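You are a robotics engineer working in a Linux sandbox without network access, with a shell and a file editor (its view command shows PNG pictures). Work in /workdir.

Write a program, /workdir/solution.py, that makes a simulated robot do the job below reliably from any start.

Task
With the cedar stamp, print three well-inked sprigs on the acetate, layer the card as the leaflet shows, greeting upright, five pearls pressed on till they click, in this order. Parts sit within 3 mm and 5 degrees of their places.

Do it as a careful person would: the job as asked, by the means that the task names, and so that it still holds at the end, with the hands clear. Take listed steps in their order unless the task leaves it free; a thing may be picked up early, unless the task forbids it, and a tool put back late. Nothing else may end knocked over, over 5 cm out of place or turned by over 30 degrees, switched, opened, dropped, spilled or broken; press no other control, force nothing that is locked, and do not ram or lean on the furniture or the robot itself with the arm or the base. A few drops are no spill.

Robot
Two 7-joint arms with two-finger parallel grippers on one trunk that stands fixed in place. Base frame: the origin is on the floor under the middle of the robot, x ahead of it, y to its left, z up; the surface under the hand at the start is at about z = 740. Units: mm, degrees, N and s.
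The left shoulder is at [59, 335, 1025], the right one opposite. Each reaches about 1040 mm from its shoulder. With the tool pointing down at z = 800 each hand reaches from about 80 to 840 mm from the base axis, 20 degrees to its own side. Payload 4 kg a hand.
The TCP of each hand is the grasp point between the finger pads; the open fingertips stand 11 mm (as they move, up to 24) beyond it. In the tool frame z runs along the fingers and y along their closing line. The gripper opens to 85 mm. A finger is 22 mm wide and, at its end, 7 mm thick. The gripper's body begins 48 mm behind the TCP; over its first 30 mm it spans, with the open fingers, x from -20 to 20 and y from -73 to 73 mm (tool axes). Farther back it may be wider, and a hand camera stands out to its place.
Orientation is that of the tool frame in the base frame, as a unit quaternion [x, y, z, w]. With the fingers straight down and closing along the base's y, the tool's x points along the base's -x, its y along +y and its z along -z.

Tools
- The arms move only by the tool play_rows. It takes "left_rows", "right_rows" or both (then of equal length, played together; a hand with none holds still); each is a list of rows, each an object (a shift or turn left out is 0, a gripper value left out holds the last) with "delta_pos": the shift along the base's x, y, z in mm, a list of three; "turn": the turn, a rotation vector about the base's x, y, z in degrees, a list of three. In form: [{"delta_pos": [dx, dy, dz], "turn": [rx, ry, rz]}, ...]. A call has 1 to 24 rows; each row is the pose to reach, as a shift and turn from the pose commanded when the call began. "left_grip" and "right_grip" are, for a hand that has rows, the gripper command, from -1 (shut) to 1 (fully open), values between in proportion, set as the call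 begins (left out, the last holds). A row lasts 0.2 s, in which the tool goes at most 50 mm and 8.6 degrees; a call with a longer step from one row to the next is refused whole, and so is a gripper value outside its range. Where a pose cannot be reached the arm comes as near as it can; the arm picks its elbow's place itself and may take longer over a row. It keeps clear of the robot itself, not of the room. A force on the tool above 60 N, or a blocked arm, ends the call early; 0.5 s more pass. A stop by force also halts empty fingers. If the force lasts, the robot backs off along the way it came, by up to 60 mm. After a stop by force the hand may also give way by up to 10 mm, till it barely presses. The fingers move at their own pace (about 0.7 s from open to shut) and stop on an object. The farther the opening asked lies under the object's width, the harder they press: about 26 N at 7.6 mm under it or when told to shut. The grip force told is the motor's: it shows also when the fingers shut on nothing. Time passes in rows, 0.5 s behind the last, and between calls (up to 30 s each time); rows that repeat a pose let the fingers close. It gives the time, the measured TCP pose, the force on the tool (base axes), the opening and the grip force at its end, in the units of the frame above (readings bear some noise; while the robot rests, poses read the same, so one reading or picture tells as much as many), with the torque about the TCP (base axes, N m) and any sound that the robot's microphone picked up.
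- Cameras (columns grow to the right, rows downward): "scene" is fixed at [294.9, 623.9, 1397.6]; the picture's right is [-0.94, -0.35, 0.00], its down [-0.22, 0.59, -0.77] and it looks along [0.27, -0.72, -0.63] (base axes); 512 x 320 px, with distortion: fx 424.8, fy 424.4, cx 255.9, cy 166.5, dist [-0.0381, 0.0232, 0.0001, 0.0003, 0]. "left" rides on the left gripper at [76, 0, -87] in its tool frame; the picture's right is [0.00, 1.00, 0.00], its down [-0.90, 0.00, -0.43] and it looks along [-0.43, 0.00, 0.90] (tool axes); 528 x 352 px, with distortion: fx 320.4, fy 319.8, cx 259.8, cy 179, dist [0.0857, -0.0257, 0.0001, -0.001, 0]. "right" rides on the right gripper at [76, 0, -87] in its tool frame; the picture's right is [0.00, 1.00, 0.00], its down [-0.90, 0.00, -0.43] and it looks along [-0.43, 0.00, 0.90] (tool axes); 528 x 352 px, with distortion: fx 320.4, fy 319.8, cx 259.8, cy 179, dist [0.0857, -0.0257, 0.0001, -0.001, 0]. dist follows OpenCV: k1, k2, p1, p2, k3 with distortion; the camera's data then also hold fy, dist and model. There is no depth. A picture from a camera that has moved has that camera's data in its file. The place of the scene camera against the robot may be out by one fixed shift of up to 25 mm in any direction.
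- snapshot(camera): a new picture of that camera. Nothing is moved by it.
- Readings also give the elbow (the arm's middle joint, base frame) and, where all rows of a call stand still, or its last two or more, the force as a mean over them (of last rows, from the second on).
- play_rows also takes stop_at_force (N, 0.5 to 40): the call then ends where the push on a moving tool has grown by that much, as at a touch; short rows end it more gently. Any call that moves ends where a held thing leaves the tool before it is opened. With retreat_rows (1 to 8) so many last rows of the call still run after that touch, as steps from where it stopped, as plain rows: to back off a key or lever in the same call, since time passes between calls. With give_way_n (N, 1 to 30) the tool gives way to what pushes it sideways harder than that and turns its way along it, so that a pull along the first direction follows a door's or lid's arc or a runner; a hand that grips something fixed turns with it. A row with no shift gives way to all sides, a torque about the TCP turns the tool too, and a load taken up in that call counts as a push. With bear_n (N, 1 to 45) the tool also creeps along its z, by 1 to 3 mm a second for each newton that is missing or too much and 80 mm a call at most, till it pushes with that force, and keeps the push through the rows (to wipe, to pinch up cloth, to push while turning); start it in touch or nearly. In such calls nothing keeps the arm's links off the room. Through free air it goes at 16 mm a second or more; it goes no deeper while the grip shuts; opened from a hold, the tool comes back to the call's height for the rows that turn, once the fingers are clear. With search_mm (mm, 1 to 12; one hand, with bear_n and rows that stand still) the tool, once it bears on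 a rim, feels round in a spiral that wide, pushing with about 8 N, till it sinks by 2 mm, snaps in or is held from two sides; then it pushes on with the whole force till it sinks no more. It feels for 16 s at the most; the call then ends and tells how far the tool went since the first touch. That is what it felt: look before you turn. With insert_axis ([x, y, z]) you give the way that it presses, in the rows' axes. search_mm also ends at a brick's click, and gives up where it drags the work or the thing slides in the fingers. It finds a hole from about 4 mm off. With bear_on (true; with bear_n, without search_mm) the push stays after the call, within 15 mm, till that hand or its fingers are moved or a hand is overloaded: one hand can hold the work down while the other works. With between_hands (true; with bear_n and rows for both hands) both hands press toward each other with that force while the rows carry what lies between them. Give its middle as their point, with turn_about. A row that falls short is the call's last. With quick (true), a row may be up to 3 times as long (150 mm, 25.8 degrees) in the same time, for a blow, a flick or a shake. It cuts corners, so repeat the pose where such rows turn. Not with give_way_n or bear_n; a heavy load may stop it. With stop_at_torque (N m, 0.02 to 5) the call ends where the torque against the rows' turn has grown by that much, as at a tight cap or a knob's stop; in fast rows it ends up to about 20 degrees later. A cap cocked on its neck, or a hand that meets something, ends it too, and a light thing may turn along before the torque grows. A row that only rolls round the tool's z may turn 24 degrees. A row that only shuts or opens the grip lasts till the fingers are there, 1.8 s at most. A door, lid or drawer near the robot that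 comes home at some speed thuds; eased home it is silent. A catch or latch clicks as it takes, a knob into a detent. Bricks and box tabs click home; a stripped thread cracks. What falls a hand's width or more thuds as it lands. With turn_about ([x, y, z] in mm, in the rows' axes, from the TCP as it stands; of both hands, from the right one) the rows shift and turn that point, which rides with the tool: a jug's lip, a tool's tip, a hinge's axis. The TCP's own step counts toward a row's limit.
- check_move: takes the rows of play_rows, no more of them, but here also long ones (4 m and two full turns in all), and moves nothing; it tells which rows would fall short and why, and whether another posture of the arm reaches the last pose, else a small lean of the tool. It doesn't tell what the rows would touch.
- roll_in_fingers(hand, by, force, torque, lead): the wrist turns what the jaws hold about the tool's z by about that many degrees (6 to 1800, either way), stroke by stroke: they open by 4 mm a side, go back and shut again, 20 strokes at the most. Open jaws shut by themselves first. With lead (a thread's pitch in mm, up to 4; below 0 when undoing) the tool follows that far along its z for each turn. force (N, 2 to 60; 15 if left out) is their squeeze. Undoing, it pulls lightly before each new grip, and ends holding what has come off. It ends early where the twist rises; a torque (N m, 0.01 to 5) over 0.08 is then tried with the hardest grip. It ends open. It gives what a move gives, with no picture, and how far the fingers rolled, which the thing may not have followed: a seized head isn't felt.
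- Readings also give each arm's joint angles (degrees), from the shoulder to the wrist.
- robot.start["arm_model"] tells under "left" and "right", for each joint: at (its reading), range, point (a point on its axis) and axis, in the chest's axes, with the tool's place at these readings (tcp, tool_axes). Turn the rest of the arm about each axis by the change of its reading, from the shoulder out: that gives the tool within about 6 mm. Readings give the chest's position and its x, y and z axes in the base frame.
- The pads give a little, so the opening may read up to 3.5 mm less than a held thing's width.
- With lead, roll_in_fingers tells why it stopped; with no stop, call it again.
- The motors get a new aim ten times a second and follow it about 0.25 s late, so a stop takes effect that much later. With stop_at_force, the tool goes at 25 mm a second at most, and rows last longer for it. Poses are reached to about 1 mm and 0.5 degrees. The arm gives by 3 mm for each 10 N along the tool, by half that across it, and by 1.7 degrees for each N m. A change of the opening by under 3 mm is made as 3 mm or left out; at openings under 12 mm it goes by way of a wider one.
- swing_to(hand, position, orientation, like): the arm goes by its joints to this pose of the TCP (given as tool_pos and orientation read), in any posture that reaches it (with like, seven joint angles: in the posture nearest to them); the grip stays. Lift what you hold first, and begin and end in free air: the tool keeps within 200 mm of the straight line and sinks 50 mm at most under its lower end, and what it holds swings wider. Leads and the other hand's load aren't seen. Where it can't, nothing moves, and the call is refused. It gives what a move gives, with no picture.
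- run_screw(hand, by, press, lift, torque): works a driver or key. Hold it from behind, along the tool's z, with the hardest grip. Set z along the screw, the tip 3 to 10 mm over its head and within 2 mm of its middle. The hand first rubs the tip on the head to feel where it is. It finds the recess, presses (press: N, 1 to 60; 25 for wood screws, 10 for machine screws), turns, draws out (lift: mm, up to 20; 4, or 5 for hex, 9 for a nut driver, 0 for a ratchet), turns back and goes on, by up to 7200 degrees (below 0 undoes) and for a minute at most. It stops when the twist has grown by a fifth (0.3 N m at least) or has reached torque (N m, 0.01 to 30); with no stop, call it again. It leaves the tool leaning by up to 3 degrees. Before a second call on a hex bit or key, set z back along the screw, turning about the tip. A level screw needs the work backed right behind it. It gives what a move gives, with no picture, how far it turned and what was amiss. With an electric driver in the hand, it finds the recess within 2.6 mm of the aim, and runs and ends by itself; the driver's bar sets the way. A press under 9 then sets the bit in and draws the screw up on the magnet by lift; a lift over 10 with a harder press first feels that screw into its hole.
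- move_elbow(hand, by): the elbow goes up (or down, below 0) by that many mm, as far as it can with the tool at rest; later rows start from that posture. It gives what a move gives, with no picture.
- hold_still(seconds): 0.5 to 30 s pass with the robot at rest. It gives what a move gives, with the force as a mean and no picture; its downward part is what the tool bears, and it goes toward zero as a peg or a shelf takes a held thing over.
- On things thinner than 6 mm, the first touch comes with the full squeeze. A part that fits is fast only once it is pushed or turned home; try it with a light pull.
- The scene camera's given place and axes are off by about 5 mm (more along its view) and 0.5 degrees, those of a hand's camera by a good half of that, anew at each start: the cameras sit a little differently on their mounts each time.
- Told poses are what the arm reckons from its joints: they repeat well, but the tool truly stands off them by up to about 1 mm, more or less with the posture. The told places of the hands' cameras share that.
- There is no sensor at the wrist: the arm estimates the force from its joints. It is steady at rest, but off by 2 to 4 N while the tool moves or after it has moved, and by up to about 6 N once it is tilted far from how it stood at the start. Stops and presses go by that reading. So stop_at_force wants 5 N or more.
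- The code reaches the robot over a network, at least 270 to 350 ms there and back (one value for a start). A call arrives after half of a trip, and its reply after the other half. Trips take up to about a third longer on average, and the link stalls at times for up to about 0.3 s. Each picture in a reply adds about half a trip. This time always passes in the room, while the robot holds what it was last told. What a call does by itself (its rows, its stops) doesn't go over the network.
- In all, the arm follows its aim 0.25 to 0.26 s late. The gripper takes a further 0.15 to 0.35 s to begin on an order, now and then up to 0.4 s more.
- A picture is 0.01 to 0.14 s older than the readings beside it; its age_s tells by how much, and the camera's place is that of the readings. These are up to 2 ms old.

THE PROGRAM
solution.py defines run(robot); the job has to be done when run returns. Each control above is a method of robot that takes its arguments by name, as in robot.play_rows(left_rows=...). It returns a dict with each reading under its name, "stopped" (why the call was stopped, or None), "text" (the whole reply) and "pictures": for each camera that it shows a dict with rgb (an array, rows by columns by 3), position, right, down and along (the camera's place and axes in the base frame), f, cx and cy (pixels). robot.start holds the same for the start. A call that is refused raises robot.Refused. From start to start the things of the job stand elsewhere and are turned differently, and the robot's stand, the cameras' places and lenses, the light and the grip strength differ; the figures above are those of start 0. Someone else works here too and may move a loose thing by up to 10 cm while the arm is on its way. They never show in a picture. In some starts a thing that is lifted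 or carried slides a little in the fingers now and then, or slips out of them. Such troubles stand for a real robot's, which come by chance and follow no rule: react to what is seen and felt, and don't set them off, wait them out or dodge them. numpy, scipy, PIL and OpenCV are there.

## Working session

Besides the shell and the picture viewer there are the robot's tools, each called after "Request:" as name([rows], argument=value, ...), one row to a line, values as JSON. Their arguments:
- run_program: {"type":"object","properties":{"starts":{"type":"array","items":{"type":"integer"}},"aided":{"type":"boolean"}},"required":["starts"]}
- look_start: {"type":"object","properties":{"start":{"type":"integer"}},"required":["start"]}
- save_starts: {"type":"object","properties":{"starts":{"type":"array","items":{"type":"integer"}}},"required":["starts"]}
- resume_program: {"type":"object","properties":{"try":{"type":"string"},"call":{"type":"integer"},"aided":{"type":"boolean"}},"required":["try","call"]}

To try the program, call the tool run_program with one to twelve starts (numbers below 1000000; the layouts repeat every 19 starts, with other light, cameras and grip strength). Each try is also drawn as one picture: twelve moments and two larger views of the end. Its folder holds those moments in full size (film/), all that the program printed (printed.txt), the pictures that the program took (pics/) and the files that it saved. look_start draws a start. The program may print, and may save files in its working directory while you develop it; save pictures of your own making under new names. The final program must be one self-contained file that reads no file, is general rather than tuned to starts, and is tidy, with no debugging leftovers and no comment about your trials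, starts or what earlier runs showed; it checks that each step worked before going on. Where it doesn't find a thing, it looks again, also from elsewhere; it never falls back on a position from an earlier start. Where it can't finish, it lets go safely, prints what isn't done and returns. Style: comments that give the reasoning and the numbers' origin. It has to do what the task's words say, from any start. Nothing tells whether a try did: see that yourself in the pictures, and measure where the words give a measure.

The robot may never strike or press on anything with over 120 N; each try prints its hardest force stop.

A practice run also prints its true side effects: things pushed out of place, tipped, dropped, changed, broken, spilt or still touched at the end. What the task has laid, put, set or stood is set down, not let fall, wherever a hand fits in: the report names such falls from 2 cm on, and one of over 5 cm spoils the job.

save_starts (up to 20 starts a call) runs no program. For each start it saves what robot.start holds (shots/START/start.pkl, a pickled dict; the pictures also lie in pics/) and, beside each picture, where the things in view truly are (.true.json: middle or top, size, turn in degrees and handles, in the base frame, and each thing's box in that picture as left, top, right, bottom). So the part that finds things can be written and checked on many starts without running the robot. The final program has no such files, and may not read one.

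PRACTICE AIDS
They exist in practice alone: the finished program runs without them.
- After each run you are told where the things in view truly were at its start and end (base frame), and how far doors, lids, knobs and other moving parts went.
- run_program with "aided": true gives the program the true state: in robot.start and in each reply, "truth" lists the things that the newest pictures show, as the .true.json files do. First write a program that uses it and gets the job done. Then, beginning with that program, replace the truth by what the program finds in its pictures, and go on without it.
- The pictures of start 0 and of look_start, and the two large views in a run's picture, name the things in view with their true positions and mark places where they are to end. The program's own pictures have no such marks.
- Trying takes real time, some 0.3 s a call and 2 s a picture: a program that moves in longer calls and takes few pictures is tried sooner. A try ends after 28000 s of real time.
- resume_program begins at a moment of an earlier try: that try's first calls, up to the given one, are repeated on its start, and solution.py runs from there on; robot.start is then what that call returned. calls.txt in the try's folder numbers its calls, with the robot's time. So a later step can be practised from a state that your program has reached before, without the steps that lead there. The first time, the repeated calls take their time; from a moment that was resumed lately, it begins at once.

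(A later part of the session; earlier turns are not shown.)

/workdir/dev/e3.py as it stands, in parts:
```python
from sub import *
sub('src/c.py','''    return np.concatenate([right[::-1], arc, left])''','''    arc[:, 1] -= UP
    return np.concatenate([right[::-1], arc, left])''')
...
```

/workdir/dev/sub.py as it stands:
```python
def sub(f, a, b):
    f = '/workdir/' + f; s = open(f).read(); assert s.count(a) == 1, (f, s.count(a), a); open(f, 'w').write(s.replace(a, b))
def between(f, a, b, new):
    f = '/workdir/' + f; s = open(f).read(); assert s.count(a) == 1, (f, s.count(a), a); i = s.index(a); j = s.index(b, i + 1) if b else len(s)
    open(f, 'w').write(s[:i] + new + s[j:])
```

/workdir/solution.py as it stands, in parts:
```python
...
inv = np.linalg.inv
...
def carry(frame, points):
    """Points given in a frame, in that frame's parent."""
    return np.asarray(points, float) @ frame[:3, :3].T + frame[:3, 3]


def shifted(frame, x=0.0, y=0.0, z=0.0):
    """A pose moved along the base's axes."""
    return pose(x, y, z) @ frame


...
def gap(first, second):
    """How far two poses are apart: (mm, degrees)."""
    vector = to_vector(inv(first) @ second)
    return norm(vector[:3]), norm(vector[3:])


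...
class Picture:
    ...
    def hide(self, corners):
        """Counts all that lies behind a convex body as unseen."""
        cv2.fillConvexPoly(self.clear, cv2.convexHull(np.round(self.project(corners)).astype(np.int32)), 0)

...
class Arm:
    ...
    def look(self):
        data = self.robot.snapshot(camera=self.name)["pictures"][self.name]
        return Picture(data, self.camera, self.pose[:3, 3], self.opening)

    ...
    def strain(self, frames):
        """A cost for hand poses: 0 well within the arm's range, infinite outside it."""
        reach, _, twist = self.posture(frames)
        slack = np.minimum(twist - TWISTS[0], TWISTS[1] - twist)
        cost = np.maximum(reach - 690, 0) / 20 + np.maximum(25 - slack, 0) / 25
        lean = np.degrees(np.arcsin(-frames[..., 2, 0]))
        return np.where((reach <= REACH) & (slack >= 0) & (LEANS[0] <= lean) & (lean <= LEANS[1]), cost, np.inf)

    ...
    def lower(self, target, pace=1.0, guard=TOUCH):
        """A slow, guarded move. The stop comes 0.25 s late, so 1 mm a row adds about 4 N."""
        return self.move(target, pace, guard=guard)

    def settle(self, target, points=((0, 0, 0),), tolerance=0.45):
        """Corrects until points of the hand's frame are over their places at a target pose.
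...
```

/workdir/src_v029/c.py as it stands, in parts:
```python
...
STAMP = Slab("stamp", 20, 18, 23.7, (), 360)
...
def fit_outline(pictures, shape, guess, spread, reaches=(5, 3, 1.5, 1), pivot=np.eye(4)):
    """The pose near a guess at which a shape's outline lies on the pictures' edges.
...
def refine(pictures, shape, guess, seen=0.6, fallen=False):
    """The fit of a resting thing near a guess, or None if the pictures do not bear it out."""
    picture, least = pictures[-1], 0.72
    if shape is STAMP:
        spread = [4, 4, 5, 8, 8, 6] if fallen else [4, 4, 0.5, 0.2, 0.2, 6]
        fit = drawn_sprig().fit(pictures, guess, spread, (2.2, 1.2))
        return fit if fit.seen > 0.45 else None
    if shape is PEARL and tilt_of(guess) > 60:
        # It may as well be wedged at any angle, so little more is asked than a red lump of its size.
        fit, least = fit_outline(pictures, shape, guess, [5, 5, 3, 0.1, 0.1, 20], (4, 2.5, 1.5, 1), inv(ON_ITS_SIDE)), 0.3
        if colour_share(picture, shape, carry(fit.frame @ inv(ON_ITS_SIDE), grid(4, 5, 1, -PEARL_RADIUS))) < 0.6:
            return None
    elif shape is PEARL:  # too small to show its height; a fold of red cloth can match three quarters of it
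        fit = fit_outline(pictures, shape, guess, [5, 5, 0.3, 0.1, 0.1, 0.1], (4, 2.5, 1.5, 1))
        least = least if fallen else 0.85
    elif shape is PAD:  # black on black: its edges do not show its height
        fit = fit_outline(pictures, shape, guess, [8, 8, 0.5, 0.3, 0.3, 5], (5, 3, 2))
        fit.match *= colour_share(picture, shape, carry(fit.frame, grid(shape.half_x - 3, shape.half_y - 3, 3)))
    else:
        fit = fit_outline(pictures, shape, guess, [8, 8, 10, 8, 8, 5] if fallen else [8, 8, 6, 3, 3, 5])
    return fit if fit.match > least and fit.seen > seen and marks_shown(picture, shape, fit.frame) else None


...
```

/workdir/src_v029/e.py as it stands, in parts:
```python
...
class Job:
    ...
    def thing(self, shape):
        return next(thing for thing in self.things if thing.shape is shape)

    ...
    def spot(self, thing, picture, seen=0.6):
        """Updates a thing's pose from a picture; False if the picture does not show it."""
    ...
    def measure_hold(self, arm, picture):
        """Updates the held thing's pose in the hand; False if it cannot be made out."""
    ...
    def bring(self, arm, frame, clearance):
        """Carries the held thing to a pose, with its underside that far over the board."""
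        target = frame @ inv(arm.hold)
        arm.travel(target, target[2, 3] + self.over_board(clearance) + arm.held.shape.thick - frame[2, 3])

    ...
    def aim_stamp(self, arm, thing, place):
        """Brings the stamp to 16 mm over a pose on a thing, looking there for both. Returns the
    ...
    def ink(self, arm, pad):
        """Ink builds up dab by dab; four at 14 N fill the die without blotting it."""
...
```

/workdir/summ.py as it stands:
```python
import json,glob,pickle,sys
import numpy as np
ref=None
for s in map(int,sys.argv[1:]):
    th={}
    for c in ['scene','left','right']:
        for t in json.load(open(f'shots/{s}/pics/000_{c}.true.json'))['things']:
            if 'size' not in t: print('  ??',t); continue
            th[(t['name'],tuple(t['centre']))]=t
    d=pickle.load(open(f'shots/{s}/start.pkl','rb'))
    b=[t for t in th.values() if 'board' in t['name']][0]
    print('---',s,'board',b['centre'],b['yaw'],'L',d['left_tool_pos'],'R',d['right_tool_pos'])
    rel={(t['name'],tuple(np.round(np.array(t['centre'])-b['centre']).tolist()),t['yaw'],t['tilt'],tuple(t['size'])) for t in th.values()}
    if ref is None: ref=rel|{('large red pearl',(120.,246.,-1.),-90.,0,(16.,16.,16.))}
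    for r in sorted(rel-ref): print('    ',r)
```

```bash
cd /workdir && sed -n 1,330p src/e.py
```

```text
# ---------------------------------------------------------------- the job

# From the leaflet, bottom layer first: x on the card, and the height of the underside.
LAYERS = [(GREEN_BAND, 52.5, 0), (RED_BAND, -46.5, 0), (WINDOW, 0, 5), (GOLD_FRAME, 0, 14),
          (HOLLY, 56, 18), (GREETING, -56, 18)]
PINS = PEGS[:2] + [(56, 0)] + PEGS[2:]  # the third is the holly's own
# The leaflet draws the sprigs at (25, +-26), turned by 127 degrees, and at (-9, 0). There the
# stamp's block would land on the window's rim; these are the nearest places that leave it
# 2 mm, and that keep the prints as far apart as drawn.
SPRIGS = [(23, 21.3, -106), (-13, 0, 0), (23, -21.3, 106)]
FILM, FELT = 1, 10                      # the film's top over the window's underside; the felt's over the tin
BOARD = 0, 0, 175, 310                  # a box round the card's middle: x, y, half x, half y
# Such boxes and their heights for what is fixed on the board: the wall along its far edge,
# the pairs of rails that the layers lie on, and the blocks of the card's nest.
FIXTURES = [(172, 0, 5, 310, 24)]
FIXTURES += [(x, y + side * 35, half, 3, RAIL_HIGH) for side in (-1, 1)
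             for x, y, half in ((122, 0, 14), (-125, 0, 14), (118, -200, 18), (40, -200, 23), (-80, -200, 70))]
FIXTURES += [(a * x, b * y, half_x, half_y, CARD_THICK) for a in (-1, 1) for b in (-1, 1)
             for x, y, half_x, half_y in ((72, 40, 4, 10), (40, 72, 10, 4))]
FINGER = (0, 7), (6, 12), (20, 15)      # a finger's thickness at heights over its tip
HOVER = 55                              # from this far over a grip the camera sees the whole thing
LAYER_SQUEEZE = 15                      # N; the holly band begins to buckle at about 24
# Where else to try when a hole misses its peg: rings round the aim, finer than the play.
RETRIES = [(0, 0)] * 2 + [(radius * np.cos(angle), radius * np.sin(angle))
                          for radius, count in ((0.7, 4), (1.4, 8)) for angle in np.arange(count) * 2 * np.pi / count]
# A pearl finds its pin from 1 mm off. It is seen aslant, so most of its error lies along the hand's x.
PEARL_RETRIES = [(0, 0)] + [(sign * x, y) for x, y in ((1.2, 0), (2.4, 0), (0.6, 1.1), (0.6, -1.1), (1.8, 1.1),
                                                       (1.8, -1.1), (3.6, 0)) for sign in (1, -1)]


@dataclass
class Plan:
    cost: float
    arm: Arm = None
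    grip: np.ndarray = None   # the hand's pose in the thing's frame
    opening: float = None     # of the fingers on their way down
    goals: list = None        # the poses that the thing is to be taken to


def grips_on(shape, makeshift):
    """Yields (x, y, yaw, cost) for the ways to take a shape from above. A makeshift grip,
    far off the middle, will do for moving a layer but not for threading it."""
    if shape is PEARL:
        for yaw in range(0, 360, 15):
            yield 0, 0, yaw, 0
    elif shape is STAMP:
        for yaw in (0, 180):
            yield 0, 0, yaw, 0
    else:  # across a band, or across one of a frame's four rims; at the middle it hangs level
        middle = (shape.half_x + shape.window) / 2 if shape.window else 0
        alongs = (0, -9, 9) + ((-20, 20, -32, 32) + (() if shape.window else (-50, 50, -62, 62)) if makeshift else ())
        for rim, along, yaw in itertools.product(range(4 if shape.window else 1), alongs, (-90, 90)):
            x, y, _ = carry(pose(yaw=90 * rim), (middle, along, 0))
            yield x, y, yaw + 90 * rim, abs(along) / 15 + rim % 2 / 2


@functools.cache
def leaning_grips(shape, toppled, makeshift):
    """All hand poses on a shape, and their costs.

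    The far row is out of reach with the fingers straight down, so the hand may lean. A lean
    about the closing line keeps the pads upright; any other is a makeshift.
    """
    # The tips over the underside: clear of the window's rim when printing, of the top bands
    # under a pearl, and of the film. Other layers are covered over their whole edge.
    lift = 0.5 if toppled else {STAMP: 12, PEARL: 2, WINDOW: 2.3}.get(shape)
    rolls = (0, -5, 5, -10, 10) if makeshift and shape.holes else (0,)
    grips, costs = [], []
    for (x, y, yaw, cost), lean, roll in itertools.product(grips_on(shape, makeshift), range(-24, 25, 4), rolls):
        corner = 9 * abs(np.sin(np.radians(lean))) + shape.width / 2 * abs(np.sin(np.radians(roll)))
        z = (lift + corner if lift else -0.5) - shape.thick
        grip = pose(x, y, z, yaw, lean, roll) @ pose(z=tip_length(shape.width))
        if not toppled or yaw % 180 == 0:  # a toppled pearl is taken by its flanks
            grips.append(inv(ON_ITS_SIDE) @ grip if toppled else grip)
            costs.append(cost + abs(lean) / 12 + (lean / 14) ** 2 + abs(roll) / 1.5)
    return np.array(grips), np.array(costs)


def finger_points(opening):
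    """Points through both open fingers, in the hand's frame; too close for a peg to pass between."""
    return np.array([(x, side * (opening / 2 + share * thick), height - tip_length(opening))
                     for x in np.linspace(-10, 10, 5) for side in (-1, 1) for share in (0, 0.5, 1)
                     for height, thick in FINGER])


def any_turn(frame, after=np.eye(4)):
    """Choices of goals for a pearl, whose turn does not matter."""
    return [[frame @ pose(yaw=yaw) @ after] for yaw in range(0, 360, 15)]


class Job:
    def __init__(self, robot):
        self.arms, self.refused = [Arm(robot, "left"), Arm(robot, "right")], robot.Refused
        self.card = Thing(CARD, pose(620, 0, 740 + BOARD_THICK + CARD_THICK))  # only where to look first
        self.board = shifted(self.card.frame, z=-CARD_THICK)  # its top, under the card's nest
        self.things = [self.card]
        self.strength = None  # the hardest squeeze, known from the first grip on the stamp
        self.snags = []       # where fingertips have come down on something
        self.label = None     # the picture on the held stamp
        self.first_hold = None
        self.to_do = ["the sprigs"] + [f"the {shape.name}" for shape, *_ in LAYERS] + ["the pearls"]

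    def run(self):
        self.get_bearings()
        self.print_sprigs()
        self.done()
        for layer in LAYERS:
            self.lay(*layer)
            self.done()
        self.set_pearls()
        self.done()

    def done(self):
        print("done:", self.to_do.pop(0))

    # ---- looking

    def over_board(self, height):
        return self.board[2, 3] + height

    def floor(self, points, others=()):
        """The height, under points, of the table, the board and these things on them."""
        heights = self.over_board(np.where(in_box(carry(inv(self.board), points), *BOARD), 0, -BOARD_THICK))
        for other in others:
            local, top = carry(inv(levelled(other.footing)), points), other.footing[2, 3]
            if other.shape is WINDOW:
                heights = np.maximum(heights, (top - WINDOW.thick + FILM) * in_box(local, 0, 0, 50, 50))
            heights = np.maximum(heights, (top + FELT * (other.shape is PAD)) * other.shape.face(local))
        return heights

    def others(self, thing):
        return [other for other in self.things if other.known and other is not thing]

    def spare_place(self, thing):
        """Where to lay a thing down for a better grip. Once the window is on the card, the board
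        is flat and free where that lay; before, there is only the thing's own place, if any."""
        window = self.thing(WINDOW)
        if f"the {WINDOW.name}" in self.to_do:
            return thing.home
        return levelled(window.home, self.floor(window.home[:3, 3]) + thing.shape.thick)

    def thing(self, shape):
        return next(thing for thing in self.things if thing.shape is shape)

    def pearls(self):
        return [thing for thing in self.things if thing.shape is PEARL]

    def take_over(self, arm):
        """One arm works at a time; the other waits at its side."""
        for other in self.arms:
            if other is not arm:
                other.park()

    def view_from(self, arm, station):
        self.take_over(arm)
        arm.travel(station, self.over_board(100), 85)
        return arm.look()

    def get_bearings(self):
        for arm in self.arms:
            arm.unfold()
        views = []
        for arm in self.arms:  # two pictures of each half of the table
            pair = [self.view_from(arm, pose(620, arm.side * 200, 980, arm.side * 90)),
                    self.view_from(arm, pose(640, arm.side * 150, 980, 180, 10))]
            arm.camera.learn_wood(pair)
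            views += pair
        if not any(self.spot(self.card, picture) for picture in views[::-1]):
            self.search(self.card)
        for arm in self.arms[::-1]:
            self.calibrate_on_card(arm)
        for shape in [STAMP, PAD] + [layer[0] for layer in LAYERS] + [PEARL] * len(PINS):
            thing = Thing(shape, self.board)
            any(self.spot(thing, picture) for picture in views)
            self.things.append(thing)

    def calibrate_on_card(self, arm):
        """The cameras sit up to 6 mm off their told places. Four views of the pegs give that
        error, a touch gives the card's height, and the pictures give its printed notes."""
        for height in (100, 115):
            pictures, fits = [], []
            self.board = levelled(self.card.frame, self.over_board(0))
            for yaw in (270, 180, 90, 30):
                picture = self.view_from(arm, self.board @ pose(z=CARD_THICK + height, yaw=arm.side * yaw) @ pose(8))
                for fit in itertools.islice(recognise(picture, self.card, self.floor), 1):
                    pictures.append(picture)
                    fits.append(fit)
            if len(fits) < 3:
                self.search(self.card)
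                continue
            over = levelled(fits[-1].frame) @ pose(z=tip_length(0), yaw=arm.side * 90)
            arm.move(shifted(over, z=45), opening=0)
            arm.move(shifted(over, z=11))
            if arm.lower(shifted(over, z=-11)):
                raise Trouble("the card is not where it was seen")
            top = arm.pose[2, 3] - tip_length(0)
            arm.rise(70, 25)
            card = calibrate(pictures, fits, top)
            if card.match > 0.75:
                self.card.frame, self.board = card.frame, shifted(card.frame, z=-CARD_THICK)
                frames = [fit_outline([picture], CARD, card.frame, [1, 1, 1, 0.1, 0.1, 1], (2, 1.5, 1)).frame
                          for picture in pictures]
                arm.camera.notes = Pattern.learn(pictures, frames, 58, 62, 11)
                return
        raise Trouble(f"the {arm.name} camera cannot make out the card's pegs")

    def spot(self, thing, picture, seen=0.6):
        """Updates a thing's pose from a picture; False if the picture does not show it."""
        unmoved = thing.known and not thing.toppled and refine([picture], thing.shape, thing.frame, seen, thing.fallen)
        floor = functools.partial(self.floor, others=self.others(thing) if thing.fallen else ())
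        fits = [unmoved] if unmoved else recognise(picture, thing, floor, seen)
        if thing.shape is PEARL:
            fits = sorted((fit for fit in fits if self.may_be_pearl(thing, picture, fit)),
                          key=lambda fit: gap(fit.frame, thing.frame)[0])
        for fit in fits:
            thing.frame, thing.known = fit.frame, True
            return True
        return False

    def may_be_pearl(self, pearl, picture, fit):
        """It must not be one of the others, nor drawn on the leaflet, which stands from 40 mm
        behind the board. A poor likeness counts only near where the pearl fell."""
        others = [other.frame for other in self.others(pearl) if other.shape is PEARL]
        return (all(gap(picture.at_height(fit.frame, other[2, 3]), other)[0] > 14 for other in others)
                and (inv(self.board) @ fit.frame)[0, 3] < BOARD[2] + 40
                and (fit.match > 0.72 or gap(fit.frame, pearl.frame)[0] < 150))

    def look_closer(self, thing, pictures):
        """One picture leaves a thing's height unsure by 4 mm; two from different heights tell it."""
        if thing.shape.holes:
            fit = fit_outline(pictures, thing.shape, thing.frame, [4, 4, 5, 4, 4, 2], (3, 1.5, 1, 1))
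            fit = fit if fit.match > 0.65 else None
        else:
            fit = refine(pictures if thing.fallen else pictures[-1:], thing.shape, thing.frame, 0.2, thing.fallen)
        thing.known = bool(fit)
        if fit:
            thing.frame = levelled(fit.frame) if tilt_of(fit.frame) < 1.5 else fit.frame
        return thing.known

    def search(self, thing):
        """Looks along the table, first near where a thing was last, then from the other side."""
        thing.known = False
        x, middle, z = self.board[:3, 3] + (0, 0, 180)
        for turn in (90, 270):
            for y in sorted(middle + np.arange(-440, 441, 110), key=lambda y: abs(y - thing.frame[1, 3])):
                arm = self.arms[int(y < 0)]
                station = pose(x, y, z, arm.side * turn)
                if np.isfinite(arm.strain(station)) and self.spot(thing, self.view_from(arm, station)):
                    return
        raise Trouble(f"the {thing.shape.name} is nowhere to be seen")

    def view_of(self, thing):
        """A close picture from right over a thing, which is measured in it."""
        for _ in range(3):
            stations = [(arm, shifted(pose(yaw=arm.side * yaw), *thing.frame[:3, 3] + 75 * UP))
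                        for arm in self.arms for yaw in (90, 180)]
            arm, station = min(stations, key=lambda choice: choice[0].posture(choice[1])[0])
            expected, picture = thing.frame, self.view_from(arm, station)
            if not self.spot(thing, picture, 0.45):
                self.search(thing)
            elif gap(expected, thing.frame)[0] < 15:
                return picture
        raise Trouble(f"the {thing.shape.name} cannot be seen from close by")

    def track_card(self, picture):
        """The card has 1 mm of play in its nest, so its notes are read anew before each step."""
        fit = picture.camera.notes.fit([picture], levelled(self.card.frame), [2, 2, 1, 0.1, 0.1, 1])
        if fit.seen > 0.06:
            self.card.frame = fit.frame
        return fit.seen > 0.06

    def measure_hold(self, arm, picture):
        """Updates the held thing's pose in the hand; False if it cannot be made out."""
        shape, fits = arm.held.shape, []
        # The pads leave it free to slide along x and z and to turn about y.
        middle = pose(z=3 - tip_length(arm.opening))
        for x, z, pitch in itertools.product((0, -6, 6), (0, -5), (0, -7, 7, -15, 15)):
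            guess = picture.hand @ middle @ pose(x, 0, z, 0, pitch) @ inv(middle) @ arm.hold
            if shape is STAMP:
                fit = self.label.fit([picture], guess, [3, 1, 3, 1, 3, 2])
            elif shape is PEARL:
                fit = fit_outline([picture], shape, guess, [2, 2, 0.7, 0.3, 0.3, 0.1], (3, 1.5, 1))
            else:  # one picture tells its height worse than the two before the grip did
                fit = fit_outline([picture], replace(shape, half_x=shape.half_x - shape.squash / 2), guess,
                                  [4, 3, 0.3, 2, 3, 3], (4, 2, 1, 1), inv(arm.hold) @ middle)
            if fit.seen > 0.2 and fit.match > 0.6:  # a slide has to be borne out clearly
                fits.append((fit.match - 0.15 * bool(x or z or pitch), fit.frame))
                if fits[-1][0] > 0.7:
                    break
        if fits:
            arm.hold = inv(picture.hand) @ max(fits, key=lambda scored: scored[0])[1]
        return bool(fits)

    # ---- taking and putting down

    def plan(self, thing, choices, makeshift=False):
        """The best arm and grip for a thing. Each choice is a list of poses to take it to."""
        grips, costs = leaning_grips(thing.shape, thing.toppled, makeshift)
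        hands = (thing.frame if tilt_of(thing.frame) > 4 else levelled(thing.frame)) @ grips
        # The fingers come down 6 mm off its sides, or 2.5 mm where there is no room for that.
        openings = thing.shape.width + np.array([12, 5])
        crowding = self.crowding(thing, hands, openings) + [[0], [1]]
        best = Plan(np.inf)
        for arm in self.arms:
            taking = costs + crowding.min(0) + arm.strain(shifted(hands, z=HOVER))
            for goals in choices:
                total = taking + sum(arm.strain(shifted(goal @ grips, z=25)) for goal in goals)
                if thing.shape is PEARL and not thing.toppled:  # with the camera over the card, to read its notes
                    eyes = goals[0] @ grips @ arm.camera.on_hand
                    total = total + norm(eyes[:, :2, 3] - self.card.frame[:2, 3], axis=1) / 60
                k = total.argmin()
                if total[k] < best.cost:
                    best = Plan(total[k], arm, grips[k], openings[crowding[:, k].argmin()], goals)
        return best

    def crowding(self, thing, hands, openings):
        """Costs, by opening and hand pose, for fingers that would come down on something else."""
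        half, middle = 130, thing.frame[:3, 3]
        points = grid(half, half, 1) + middle
        on_board, on_card = carry(inv(self.board), points), carry(inv(self.card.frame), points)
        skyline = self.floor(points, self.others(thing))
        for *box, height in FIXTURES:
            skyline = np.maximum(skyline, self.over_board(height) * in_box(on_board, *box))
        for x, y in PEGS:
            skyline[in_box(on_card, x, y, PEG_RADIUS, PEG_RADIUS)] = self.over_board(CARD_THICK + PIN_TOP)
        skyline = cv2.dilate(skyline, np.ones((4, 4)), anchor=(1, 1))  # 1.5 mm to spare
        costs = []
        for opening in openings:
```

```bash
cd /workdir && sed -n '331,$p' src/e.py
```

```text
            fingers = finger_points(opening) @ hands[:, :3, :3].transpose(0, 2, 1) + hands[:, None, :3, 3]
            i, j = np.moveaxis((fingers - middle + half)[..., :2].astype(int).clip(0, 2 * half), -1, 0)
            # Tips may go a little under a layer that lies on rails, or on the board itself.
            blocked = (fingers[..., 2] < skyline[i, j] - 3) & (skyline[i, j] > self.over_board(1))
            snagged = sum((norm((fingers - snag)[..., :2], axis=2) < 3).any(1) for snag in self.snags)
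            costs.append(20 * blocked.any(1) + 20 * blocked.mean(1) + 3 * snagged)
        return np.array(costs)

    def pick(self, thing, aims):
        """Takes a thing and lifts it a little. Returns the plan that it went by.

        aims() gives lists of choices for the thing as it lies. All but the first are detours,
        worth taking only to get round a blocked grip or the end of the arm's reach.
        """
        shape = thing.shape
        for _ in range(8):
            if not thing.known:
                self.search(thing)
            plans = [self.plan(thing, choices, rank > 0) for rank, choices in enumerate(aims())]
            plan = plans[np.argmin([plan.cost + 8 * rank for rank, plan in enumerate(plans)])]
            if not plan.arm:
                raise Trouble(f"the {shape.name} lies out of reach")
            arm, expected = plan.arm, thing.frame
            self.take_over(arm)
            arm.travel(shifted(expected @ plan.grip, z=HOVER), self.over_board(80), plan.opening)
            pictures = [arm.look()]
            thing.known = self.spot(thing, pictures[0], 0.45)
            if not thing.known or (np.array(gap(expected, thing.frame)) > (10, 25 if thing.toppled else 10)).any():
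                continue
            free = arm.lower(shifted(thing.frame @ plan.grip, z=min(shape.thick + 12, 20)), 3)
            if free and self.look_closer(thing, pictures + [arm.look()]) and self.close_on(thing, plan):
                arm.rise(12, 4)
                return plan
            if thing.known:
                self.snags += [carry(thing.frame @ plan.grip, (0, side * (plan.opening / 2 + 4), -tip_length(plan.opening)))
                               for side in (-1, 1)]
            arm.rise(HOVER)
        raise Trouble(f"the {shape.name} could not be gripped")

    def close_on(self, thing, plan):
        """The last 18 mm down, and the grip. False if the fingers meet something, or miss."""
        shape, arm, target = thing.shape, plan.arm, thing.frame @ plan.grip
        tips = carry(target, list(itertools.product((-9, 9), (-shape.width / 2, shape.width / 2), [-tip_length(shape.width)])))
        target = shifted(target, z=max(0, *(self.floor(tips) + 0.5 - tips[:, 2])))
        if not arm.settle(shifted(target, z=min(shape.thick + 6, 18)), tolerance=0.8):
            return False
        arm.lower(target, 1.5)
        if arm.pose[2, 3] - target[2, 3] > 2:  # a tip may stand on a rail, but not on the thing
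            return False
        if not arm.take(shape.width, LAYER_SQUEEZE / self.strength if shape.holes else 1):
            arm.grip(plan.opening)
            return False
        arm.held, arm.hold = thing, inv(arm.pose) @ thing.frame
        thing.home = thing.frame if thing.home is None else thing.home
        self.strength = self.strength or arm.squeeze
        return True

    def bring(self, arm, frame, clearance):
        """Carries the held thing to a pose, with its underside that far over the board."""
        target = frame @ inv(arm.hold)
        arm.travel(target, target[2, 3] + self.over_board(clearance) + arm.held.shape.thick - frame[2, 3])

    def put_down(self, arm, frame):
        """Feels for the floor from 14 mm up, as the thing may have slid down in the fingers."""
        thing = arm.held
        self.bring(arm, shifted(frame, z=14), 26 if thing.shape is STAMP else 48)
        arm.lower(shifted(frame @ inv(arm.hold), z=-9))
        arm.let_go(12)
        arm.rise(HOVER)
        thing.frame = frame

    def give_up(self):
        """Sets down whatever is held, right where it is, and takes the hands away."""
        for arm in self.arms:
            with contextlib.suppress(Trouble, self.refused):
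                if arm.held:
                    arm.lower(shifted(arm.pose, z=-70), 2)
                    arm.let_go()
                    arm.rise(HOVER)
            with contextlib.suppress(self.refused):
                arm.park()

    # ---- printing

    def print_sprigs(self):
        places = [pose(x, y, FILM - WINDOW.thick, yaw) for x, y, yaw in SPRIGS]
        for _ in range(2):
            self.stamp_at([place @ pose(z=STAMP.thick) for place in places])
            picture = self.view_of(self.thing(WINDOW))
            places = [place for place in places if not shows_print(picture, self.thing(WINDOW).frame @ place)]
            if not places:
                return
        raise Trouble("the stamp leaves no print")

    def stamp_at(self, places):
        """Inks the stamp afresh for each place on the window, prints there, and puts it back."""
        stamp, window, pad = self.thing(STAMP), self.thing(WINDOW), self.thing(PAD)

        def aims():
            home = [stamp.frame if stamp.home is None else stamp.home]
            sprigs = [] if stamp.fallen else [window.frame @ place for place in places]
            return [[home + sprigs], [home + sprigs[:1]]]

        for _ in range(10):
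            for thing in (window, pad):
                if not thing.known:
                    self.search(thing)
            try:
                arm = self.pick(stamp, aims).arm
                # After a fall it may sit askew in the fingers, so it is first put back.
                if not stamp.fallen and self.learn_label(arm):
                    while places and self.ink(arm, pad) and self.press_sprig(arm, window, places[0]):
                        places.pop(0)
                self.put_down(arm, stamp.home)
                stamp.fallen = False
                if not places:
                    return
            except Dropped as trouble:
                print(trouble)
        raise Trouble("the stamp could not be brought to print")

    def learn_label(self, arm):
        """Measures the stamp in the hand, and keeps its top's picture to notice any sliding."""
        picture = arm.look()
        fit = refine([picture], STAMP, picture.hand @ arm.hold)
        if fit:
            arm.hold = self.first_hold = inv(picture.hand) @ fit.frame
            self.label = Pattern.learn([picture], [fit.frame], 18, 14, 9)
        return bool(fit)

    def aim_stamp(self, arm, thing, place):
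        """Brings the stamp to 16 mm over a pose on a thing, looking there for both. Returns the
        hand's pose at contact, or None if the thing is gone or the stamp has slid too far."""
        for _ in range(3):
            expected = thing.frame
            if not np.isfinite(arm.strain(expected @ place @ inv(arm.hold))):
                return None
            self.bring(arm, shifted(expected @ place, z=16), 26)
            picture = arm.look()
            if not self.measure_hold(arm, picture) or max(gap(self.first_hold, arm.hold)) > 3.5:
                return None
            picture.hide(carry(picture.hand @ arm.hold, list(itertools.product((-21, 21), (-19, 19), (0, -STAMP.thick)))))
            thing.known = self.spot(thing, picture, 0.3)
            if not thing.known:
                return None
            if max(gap(expected, thing.frame)) < 8:
                return thing.frame @ place @ inv(arm.hold)
        return None

    def ink(self, arm, pad):
        """Ink builds up dab by dab; four at 14 N fill the die without blotting it."""
        top = FELT + STAMP.thick
        turns = [pose(z=top, yaw=yaw) for yaw in (0, 90, 180, 270)]
        place = min(turns, key=lambda place: arm.strain(pad.frame @ place @ inv(arm.hold))
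                    + abs(arm.coordinates(pad.frame @ place @ inv(arm.hold))[5] - arm.coordinates(arm.pose)[5]) / 180)
        contact = self.aim_stamp(arm, pad, place)
        if contact is None:
            return False
        for along in (-9, -3, 3, 9):
            dab = shifted(contact, *(along * pad.frame[:3, 1]))
            arm.move(shifted(dab, z=5))
            if arm.lower(shifted(dab, z=-9)) or arm.pose[2, 3] - dab[2, 3] > 4:
                pad.known = False
                return False
            arm.bear(min(14, 0.6 * self.strength), 1.6)
            arm.rise(10, 7)
        return True

    def press_sprig(self, arm, window, place):
        """One print: 16 N for 4 s is firm, yet under the 22 N that slide the stamp in the fingers."""
        for inward in (0, 0.08):
            contact = self.aim_stamp(arm, window, shifted(place, *(-inward * place[:2, 3])))
            if contact is None:
                return False
            arm.settle(shifted(contact, z=11), tolerance=0.6)
            if arm.lower(shifted(contact, z=-9)):
                break
            if arm.pose[2, 3] - contact[2, 3] < 2:  # on the rim, the block would stand 3 mm higher
                arm.bear(min(16, 0.65 * self.strength), 4.8)
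                arm.rise(22, 4)
                return True
        window.known = False
        return False

    # ---- layers

    def lay(self, shape, x, level):
        thing, place = self.thing(shape), pose(x, 0, level + shape.thick)

        def aims():
            spare = self.spare_place(thing)
            return [[[self.card.frame @ place]], [] if spare is None else [[spare], [spare @ pose(yaw=180)]]]

        for _ in range(8):
            try:
                plan = self.pick(thing, aims)
                arm, goal, origin = plan.arm, plan.goals[0], thing.frame
                if gap(goal, self.card.frame @ place)[0] > 20:
                    self.put_down(arm, goal)
                elif not self.thread(arm, x, level):
                    self.put_down(arm, origin)
                else:
                    arm.let_go()
                    if self.is_seated(arm, thing, place):
                        return
                    thing.fallen = True
            except Dropped as trouble:
                print(trouble)
        raise Trouble(f"the {shape.name} does not go down on its pegs")

    def thread(self, arm, x, level):
        """Lowers the held layer over its pegs. A hole that is more than its play off catches on
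        the peg's shoulder; the layer is then lifted, measured again and tried a little aside."""
        shape = arm.held.shape

        def at(z, aside=(0, 0)):
            return self.card.frame @ pose(x + aside[0], aside[1], z + shape.thick)

        def height():
            return (inv(self.card.frame) @ arm.pose @ arm.hold)[2, 3] - shape.thick

        self.bring(arm, at(PIN_TOP + 6), CARD_THICK + PIN_TOP + 8)
        for aside in RETRIES:
            picture = arm.look()
            if not (self.measure_hold(arm, picture) and self.track_card(picture)):
                return False
            to_hand, holes = inv(arm.hold), carry(arm.hold, [(*hole, 0) for hole in shape.holes])
            arm.settle(at(PIN_TOP + 4, aside) @ to_hand, holes, 1)
            if arm.lower(at(SHOULDER + 2.5, aside) @ to_hand):
                arm.settle(at(SHOULDER + 2.5, aside) @ to_hand, holes)
                arm.lower(at(SHOULDER - 4, aside) @ to_hand, 0.8)
                if height() < SHOULDER - 2 and self.hangs_level(arm):
                    arm.lower(shifted(arm.pose, z=level - 2 - height()))
                    if height() < level + 10:  # a fingertip may land first; the pegs guide the rest
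                        return True
            arm.rise(PIN_TOP + 6 - height(), 3)
        return False

    def hangs_level(self, arm):
        """A layer that catches at one end tips in the fingers before the arm feels it."""
        self.measure_hold(arm, arm.look())
        return np.ptp(carry(arm.pose @ arm.hold, [(*hole, 0) for hole in arm.held.shape.holes])[:, 2]) < 2.8

    def is_seated(self, arm, thing, place):
        """Looks twice on the way up. The task allows 3 mm; no corner may be off by more than 2.5."""
        pictures = []
        for _ in range(2):
            arm.rise(HOVER / 2)
            pictures.append(arm.look())
        self.track_card(pictures[-1])
        goal = thing.frame = self.card.frame @ place
        corners = list(itertools.product((-thing.shape.half_x, thing.shape.half_x), (-56, 56), [0]))
        return self.look_closer(thing, pictures) and abs(carry(thing.frame, corners) - carry(goal, corners)).max() < 2.5

    # ---- pearls

    def set_pearls(self):
        pearls = self.pearls()
        holly = inv(self.card.frame) @ self.thing(HOLLY).frame
        # The pin that is hardest to reach comes first, and gets the handiest pearl.
        places = [pose(*((x, y) if y else holly[:2, 3]), SHOULDER + PEARL_HIGH)
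                  for x, y in sorted(PINS, key=lambda pin: (-pin[0], pin[1]))]
        for place in places:
            pearl = min(pearls, key=lambda thing: (not thing.known, self.plan(thing, any_turn(self.card.frame @ place)).cost))
            pearls.remove(pearl)
            try:
                self.set_pearl(pearl, place)
            except Trouble as trouble:
                print(trouble)
                self.give_up()
        # A last look, from high enough to leave the hand well clear of the card.
        picture = self.view_from(self.arms[1], self.board @ pose(z=170, yaw=-90))
        missing = sum(colour_share(picture, PEARL, carry(self.card.frame @ place, grid(4, 4, 1, -PEARL_RADIUS))) < 0.4
                      for place in places)
        if missing:
            raise Trouble(f"{missing} of the pearls are not on")

    def set_pearl(self, pearl, place):
        spare = self.spare_place(pearl)

        def aims():
            if not pearl.toppled:
                return [any_turn(self.card.frame @ place), any_turn(spare)]
            # Let go within 30 degrees of upright, it rights itself. Else it is laid handier first.
            return [any_turn(spare, pose(pitch=-tilt)) for tilt in (15, 30)] + [any_turn(spare, ON_ITS_SIDE)]

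        for _ in range(10):
            try:
                plan = self.pick(pearl, aims)
                arm, goal = plan.arm, plan.goals[0]
                if gap(goal, spare)[0] > 20:
                    origin = pearl.frame
                    if self.press_pearl(arm, place @ pose(yaw=yaw_of(goal) - yaw_of(self.card.frame))):
                        arm.let_go()
                        arm.rise(HOVER)
                        pearl.frame = self.card.frame @ place
                        return
                    goal = origin
                self.put_down(arm, goal)
                pearl.known, pearl.fallen = False, True
            except Dropped as trouble:
                print(trouble)
        raise Trouble("a pearl does not click onto its pin")

    def press_pearl(self, arm, place):
        """A pearl slides freely over its pin and clicks at 6 to 10 N. Off centre it stands on
        the pin's tip, 8 mm higher; it is then tried a little aside."""
        rise = PIN_TOP - SHOULDER

        def hand_at(height, aside=(0, 0)):
            hand = self.card.frame @ pose(z=height) @ place @ inv(arm.hold)
            return shifted(hand, *carry(pose(yaw=yaw_of(hand)), (*aside, 0)))

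        self.bring(arm, self.card.frame @ pose(z=rise + 12) @ place, 48)
        for aside in PEARL_RETRIES:
            if abs(arm.opening - PEARL.width) > 1.2:  # it has slid down to its dome, or sits askew
                return False
            picture = arm.look()
            self.measure_hold(arm, picture)
            self.track_card(picture)
            arm.settle(hand_at(rise + 6, aside), [arm.hold[:3, 3]])
            arm.heard = ""
            arm.lower(hand_at(-2, aside), 0.8)
            height = arm.pose[2, 3] - hand_at(0)[2, 3]
            if height < rise / 2 and self.clicks(arm):
                return True
            arm.rise(hand_at(rise + 8)[2, 3] - arm.pose[2, 3], 4)
            if not rise / 2 <= height <= rise + 2.5:  # it is not held as it was thought to be
                return False
        return False

    @staticmethod
    def clicks(arm):
        """Presses ever harder until the pearl is heard to snap on; the arm gives 0.5 mm for each N."""
        for force in (13, 19, 26):
            arm.lower(shifted(arm.pose, z=-force * 0.8), force / 22, force)
            if "snap" in arm.heard or "click" in arm.heard:
                return True
        return False


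def run(robot):
    job = Job(robot)
    try:
        job.run()
    except (Trouble, robot.Refused) as trouble:
        print(f"{trouble}; not done: {', '.join(job.to_do)}")
        job.give_up()
```

```bash
cd /workdir && cat dev/sub.py dev/hook.py dev/x_drop.py dev/summ.py
```

```text
def sub(f, a, b):
    f = '/workdir/' + f; s = open(f).read(); assert s.count(a) == 1, (f, s.count(a), a); open(f, 'w').write(s.replace(a, b))
def between(f, a, b, new):
    f = '/workdir/' + f; s = open(f).read(); assert s.count(a) == 1, (f, s.count(a), a); i = s.index(a); j = s.index(b, i + 1) if b else len(s)
    open(f, 'w').write(s[:i] + new + s[j:])


# ======================= development wrapper
import pickle as _pk, time as _time, traceback as _tb
np.set_printoptions(suppress=True, precision=2, linewidth=200)
_log = open('dev.log', 'w'); _st = {'n': 0, 'truth': None, 'calls': 0, 'clock': 0}
def _L(*a): print(f"[{_st['calls']} t{_st['clock']:.0f}]", *a, file=_log, flush=True)
_KEY = {'card back':'card back','green band':'green spacer','red band':'red ribbon','acetate window':'acetate','gold frame':'gold','holly band':'holly','greeting band':'greeting','stamp':'stamp','ink pad':'ink pad','pearl':'pearl'}
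def _tr(shape, T):
    c = [t for t in _st['truth'] or [] if _KEY[shape.name] in t['name']]
    if not c: return ''
    t = min(c, key=lambda t: norm(np.array(t['centre'][:2]) - T[:2, 3]))
    return f"TRUE {t['centre']} y{t['yaw']+90} t{t['tilt']} z{t['foot_top_z']}"
class _R:
    def __init__(s, r): s.r = r; s.start = r.start; s.Refused = r.Refused
    def __getattr__(s, k):
        def f(**kw):
            o = getattr(s.r, k)(**kw); _st['calls'] += 1
            if o.get('truth'): _st['truth'] = o['truth']
            _st['clock'] = o.get('clock', _st['clock']); _st['o'] = o
            if k == 'play_rows':
                h = 'left' if 'left_rows' in kw else 'right'
                ex = [l[:150] for l in o['text'].split('\n') if not l.startswith(('left_', 'right_', 'chest', 'clock')) and 'joints allow' not in l]
                _L('  .', h[0], len(kw[h + '_rows']), {a: b for a, b in kw.items() if 'rows' not in a} or '', o[h + '_tool_pos'], 'F', o[h + '_contact_force'], 'w', o[h + '_grip_width'], o[h + '_finger_force'], 'J7', o[h + '_joint angles'][6], ex or '')
            return o
        return f
_look = Arm.look
def _look2(s):
    p = _look(s); _st['n'] += 1
    _pk.dump({'data': _st['o']['pictures'][s.name], 'arm': s.name, 'tcp': s.pose[:3, 3], 'w': s.opening, 'cam': (s.camera.on_hand, s.camera.error, s.camera.wood, s.camera.offset), 'held': s.held and s.held.shape.name, 'hold': s.hold, 'truth': _st['o'].get('truth'), 'card': _st['job'].card.frame, 'things': [(t.shape.name, t.frame, t.known, t.fallen) for t in _st['job'].things]}, open(f"p{_st['n']:03d}.pkl", 'wb'))
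    _L('look', _st['n'], s.name); return p
Arm.look = _look2
def _wrap(cls, name, after):
    g = getattr(cls, name)
    def f(s, *a, **k):
        r = g(s, *a, **k); m = after(s, r, *a, **k)
        if m: _L(name, m)
        return r
    setattr(cls, name, f)
_last = {}
def _keep(name, owner=None):
    g = getattr(owner, name) if owner else globals()[name]
    def f(*a, **k):
        r = g(*a, **k); _last[name] = r; _last['n' + name] = _last.get('n' + name, 0) + 1; return r
    setattr(owner, name, f) if owner else globals().__setitem__(name, f)
_keep('fit_outline'); _keep('fit', Pattern)
def _q(n): f = _last.get(n); return f'm{f.match:.2f} s{f.seen:.2f}' if f else ''
def _v(T): return np.r_[T[:3, 3], Rotation.from_matrix(T[:3, :3]).as_euler('ZYX', degrees=True)]
_wrap(Job, 'get_bearings', lambda s, r: str([(t.shape.name) for t in s.things if not t.known]) + ' unknown')
_wrap(Job, 'view_from', lambda s, r, *a: None)
_wrap(Job, 'spot', lambda s, r, th, p, *a: (r or a) and f"{th.shape.name} {r} {_v(th.frame)} {_q('fit' if th.shape is STAMP else 'fit_outline')} {_tr(th.shape, th.frame)}")
_wrap(Job, 'calibrate_on_card', lambda s, r, arm: f"{arm.name} err {arm.camera.error} card {_v(s.card.frame)} wood {np.exp(arm.camera.wood)} spots {len(arm.camera.notes.spots)}")
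_wrap(Job, 'track_card', lambda s, r, p: f"{r} {_v(s.card.frame)} {_q('fit')} {_tr(CARD, s.card.frame)}")
_wrap(Job, 'measure_hold', lambda s, r, arm, p: f"{arm.held.shape.name} {r} {_v(arm.hold)} {_q('fit' if arm.held.shape is STAMP else 'fit_outline')} n{_last.get('nfit_outline')} at {_v(p.hand @ arm.hold)[:4]} {_tr(arm.held.shape, p.hand @ arm.hold)}")
_wrap(Job, 'plan', lambda s, r, th, c, m=False: None)
_wrap(Job, 'pick', lambda s, r, th, c: f"{th.shape.name} {r.arm.name} cost {r.cost:.1f} open {r.opening} hold {_v(r.arm.hold)} sq {r.arm.squeeze} goal {_v(r.goals[0])[:4]}")
_wrap(Job, 'look_closer', lambda s, r, th, ps: f"{th.shape.name} {r} {_v(th.frame)} {_q('fit' if th.shape is STAMP else 'fit_outline')} {_tr(th.shape, th.frame)}")
_wrap(Job, 'is_seated', lambda s, r, p, th, pl: f"{th.shape.name} {r} {_v(inv(s.card.frame @ pl) @ th.frame)} {_q('fit_outline')} {_tr(th.shape, th.frame)}")
for _n in ('hangs_level', 'thread', 'press_pearl', 'ink', 'press_sprig', 'learn_label', 'close_on'): _wrap(Job, _n, lambda s, r, *a: f"=> {r}")
_wrap(Job, 'search', lambda s, r, th: 'SEARCHED ' + th.shape.name)
_sp = shows_print
def shows_print(picture, frame):
    points = grid(19, 16, 0.5); colours, seen = picture.colours(carry(frame, points)); w = colours[..., 1] + colours[..., 2]
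    r = _sp(picture, frame); _L('print', r, seen.mean(), w[seen & (sprig(points, 1) > 0.5)].mean() - np.median(w[seen & (sprig(points, 2) < 0.3)])); return r
_wrap(Arm, 'settle', lambda s, r, *a, **k: not r and '=> False')
_wrap(Job, 'put_down', lambda s, r, arm, T: f'PUT DOWN {_v(T)}')
_init = Job.__init__
def _init2(s, r): _st['job'] = s; _init(s, r)
Job.__init__ = _init2
_DROP = {}; _dropped = {}; _rng = np.random.default_rng()
_play = Arm.play
def _play2(s, frames, opening=None, guard=None):
    if s.held and not guard and opening is None and s.held.shape.name in _DROP and gap(s.pose, frames[-1])[0] > 8:
        p, most = _DROP[s.held.shape.name]
        hit = np.nonzero(_rng.random(len(frames)) < p)[0]
        if len(hit) and _dropped.get(id(s.held), 0) < most:
            _dropped[id(s.held)] = _dropped.get(id(s.held), 0) + 1; k = int(hit[0]); t = s.held
            if k > 1: _play(s, frames[:k - 1])
            try: _play(s, frames[max(k - 1, 0):k + 2], s.opening + 5); _play(s, [s.pose])
            finally: _L('FORCED DROP', t.shape.name, _v(s.pose @ s.hold))
    return _play(s, frames, opening, guard)
Arm.play = _play2
_run = run
def run(robot):
    try: _run(_R(robot))
    except Exception: _L(_tb.format_exc()); raise
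    _L('END cpu', _time.process_time())
_DROP.update({'green band': (0.06, 1), 'red band': (0.06, 1), 'acetate window': (0.06, 1), 'gold frame': (0.06, 1), 'holly band': (0.12, 1), 'greeting band': (0.12, 1), 'pearl': (0.08, 1)})
import sys, re, glob
for d in sys.argv[1:]:
  for d in sorted(glob.glob(f'/workdir/runs/{d}*')):
    L = open(d + '/dev.log').read().split('\n')
    pr = [l for l in open(d + '/printed.txt').read().split('\n') if l and not l.startswith('done:')]
    ev = [l for l in L if '  . ' not in l]
    def c(k): return sum(k in l for l in ev)
    print('==', d.split('/')[-1], ev[-2][:40], f"picks {c('] pick ')} holds {c('measure_hold')} tracks {c('track_card')} searches {c('SEARCHED')}", pr)
    for l in ev:
        m = re.search(r' m(\d\.\d\d) s', l)
        if 'False' in l or 'None' in l or ('SEARCHED' in l and 'greeting' not in l) or 'FORCED' in l or ('PUT DOWN' in l and ' 76' not in l) or ('] pick' in l and float(l.split('cost ')[1].split()[0]) > 7) or 'Error' in l or ("unknown" in l and '[] unk' not in l and "['greeting band'] unk" not in l) or (m and float(m[1]) < 0.78 and ('measure_hold' in l or 'is_seated' in l)): print('  ', l[:200])
    for l in L:
        if '  . ' in l and ('reach' in l or 'thud' in l or 'left the' in l or 'above 60' in l or 'blocked' in l or 'leaves' in l): print('  ', l[:260])
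```

```bash
cd /workdir/dev && cat > e1.py <<'EOF'
from sub import *
sub('src/c.py', '''        fit = fit_outline(pictures, shape, guess, [8, 8, 0.5, 0.3, 0.3, 5], (5, 3, 2))
''', '''        fit, least = fit_outline(pictures, shape, guess, [8, 8, 0.5, 0.3, 0.3, 5], (5, 3, 2)), 0.6
''')
between('src/e.py', '    def aim_stamp(self', '    def ink(self', '''    def aim_stamp(self, arm, thing, place):
        """Brings the stamp to 6 mm over a pose on a thing, looking there and on the way. Returns
        the hand's pose at contact, or None if the thing is gone or the stamp has slid too far."""
        def contact(height=0):
            return shifted(thing.frame @ place @ inv(arm.hold), z=height)

        for _ in range(4):
            if not np.isfinite(arm.strain(contact())):
                return None
            self.bring(arm, shifted(thing.frame @ place, z=16), 26)
            moved = self.look_past_stamp(arm, thing)
            if moved < 8 and arm.settle(contact(6), tolerance=0.6):
                moved = self.look_past_stamp(arm, thing)
                if moved < 2:
                    return contact()
            if np.isinf(moved):
                return None
        return None

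    def look_past_stamp(self, arm, thing):
        """Measures the held stamp and the thing under it. Returns how far that lies from where
        it was taken to be (mm or degrees); infinitely far if either is not as it should be."""
        expected, picture = thing.frame, arm.look()
        if not self.measure_hold(arm, picture) or max(gap(self.first_hold, arm.hold)) > 3.5:
            return np.inf
        picture.hide(carry(picture.hand @ arm.hold, list(itertools.product((-21, 21), (-19, 19), (0, -STAMP.thick)))))
        thing.known = self.spot(thing, picture, 0.3)
        return max(gap(expected, thing.frame)) if thing.known else np.inf

''')
sub('src/e.py', '''            arm.settle(shifted(contact, z=11), tolerance=0.6)
            if arm.lower(shifted(contact, z=-9)):''', '''            arm.settle(shifted(contact, z=6), tolerance=0.6)
            if arm.lower(shifted(contact, z=-9)):''')
EOF
python e1.py && cd .. && echo "_wrap(Job, 'look_past_stamp', lambda s, r, arm, th: f'{th.shape.name} moved {r:.2f}')" >> dev/hook.py && ./build.sh dev && cat dev/x_drop.py >> solution.py
```

```text
1658 solution.py
```

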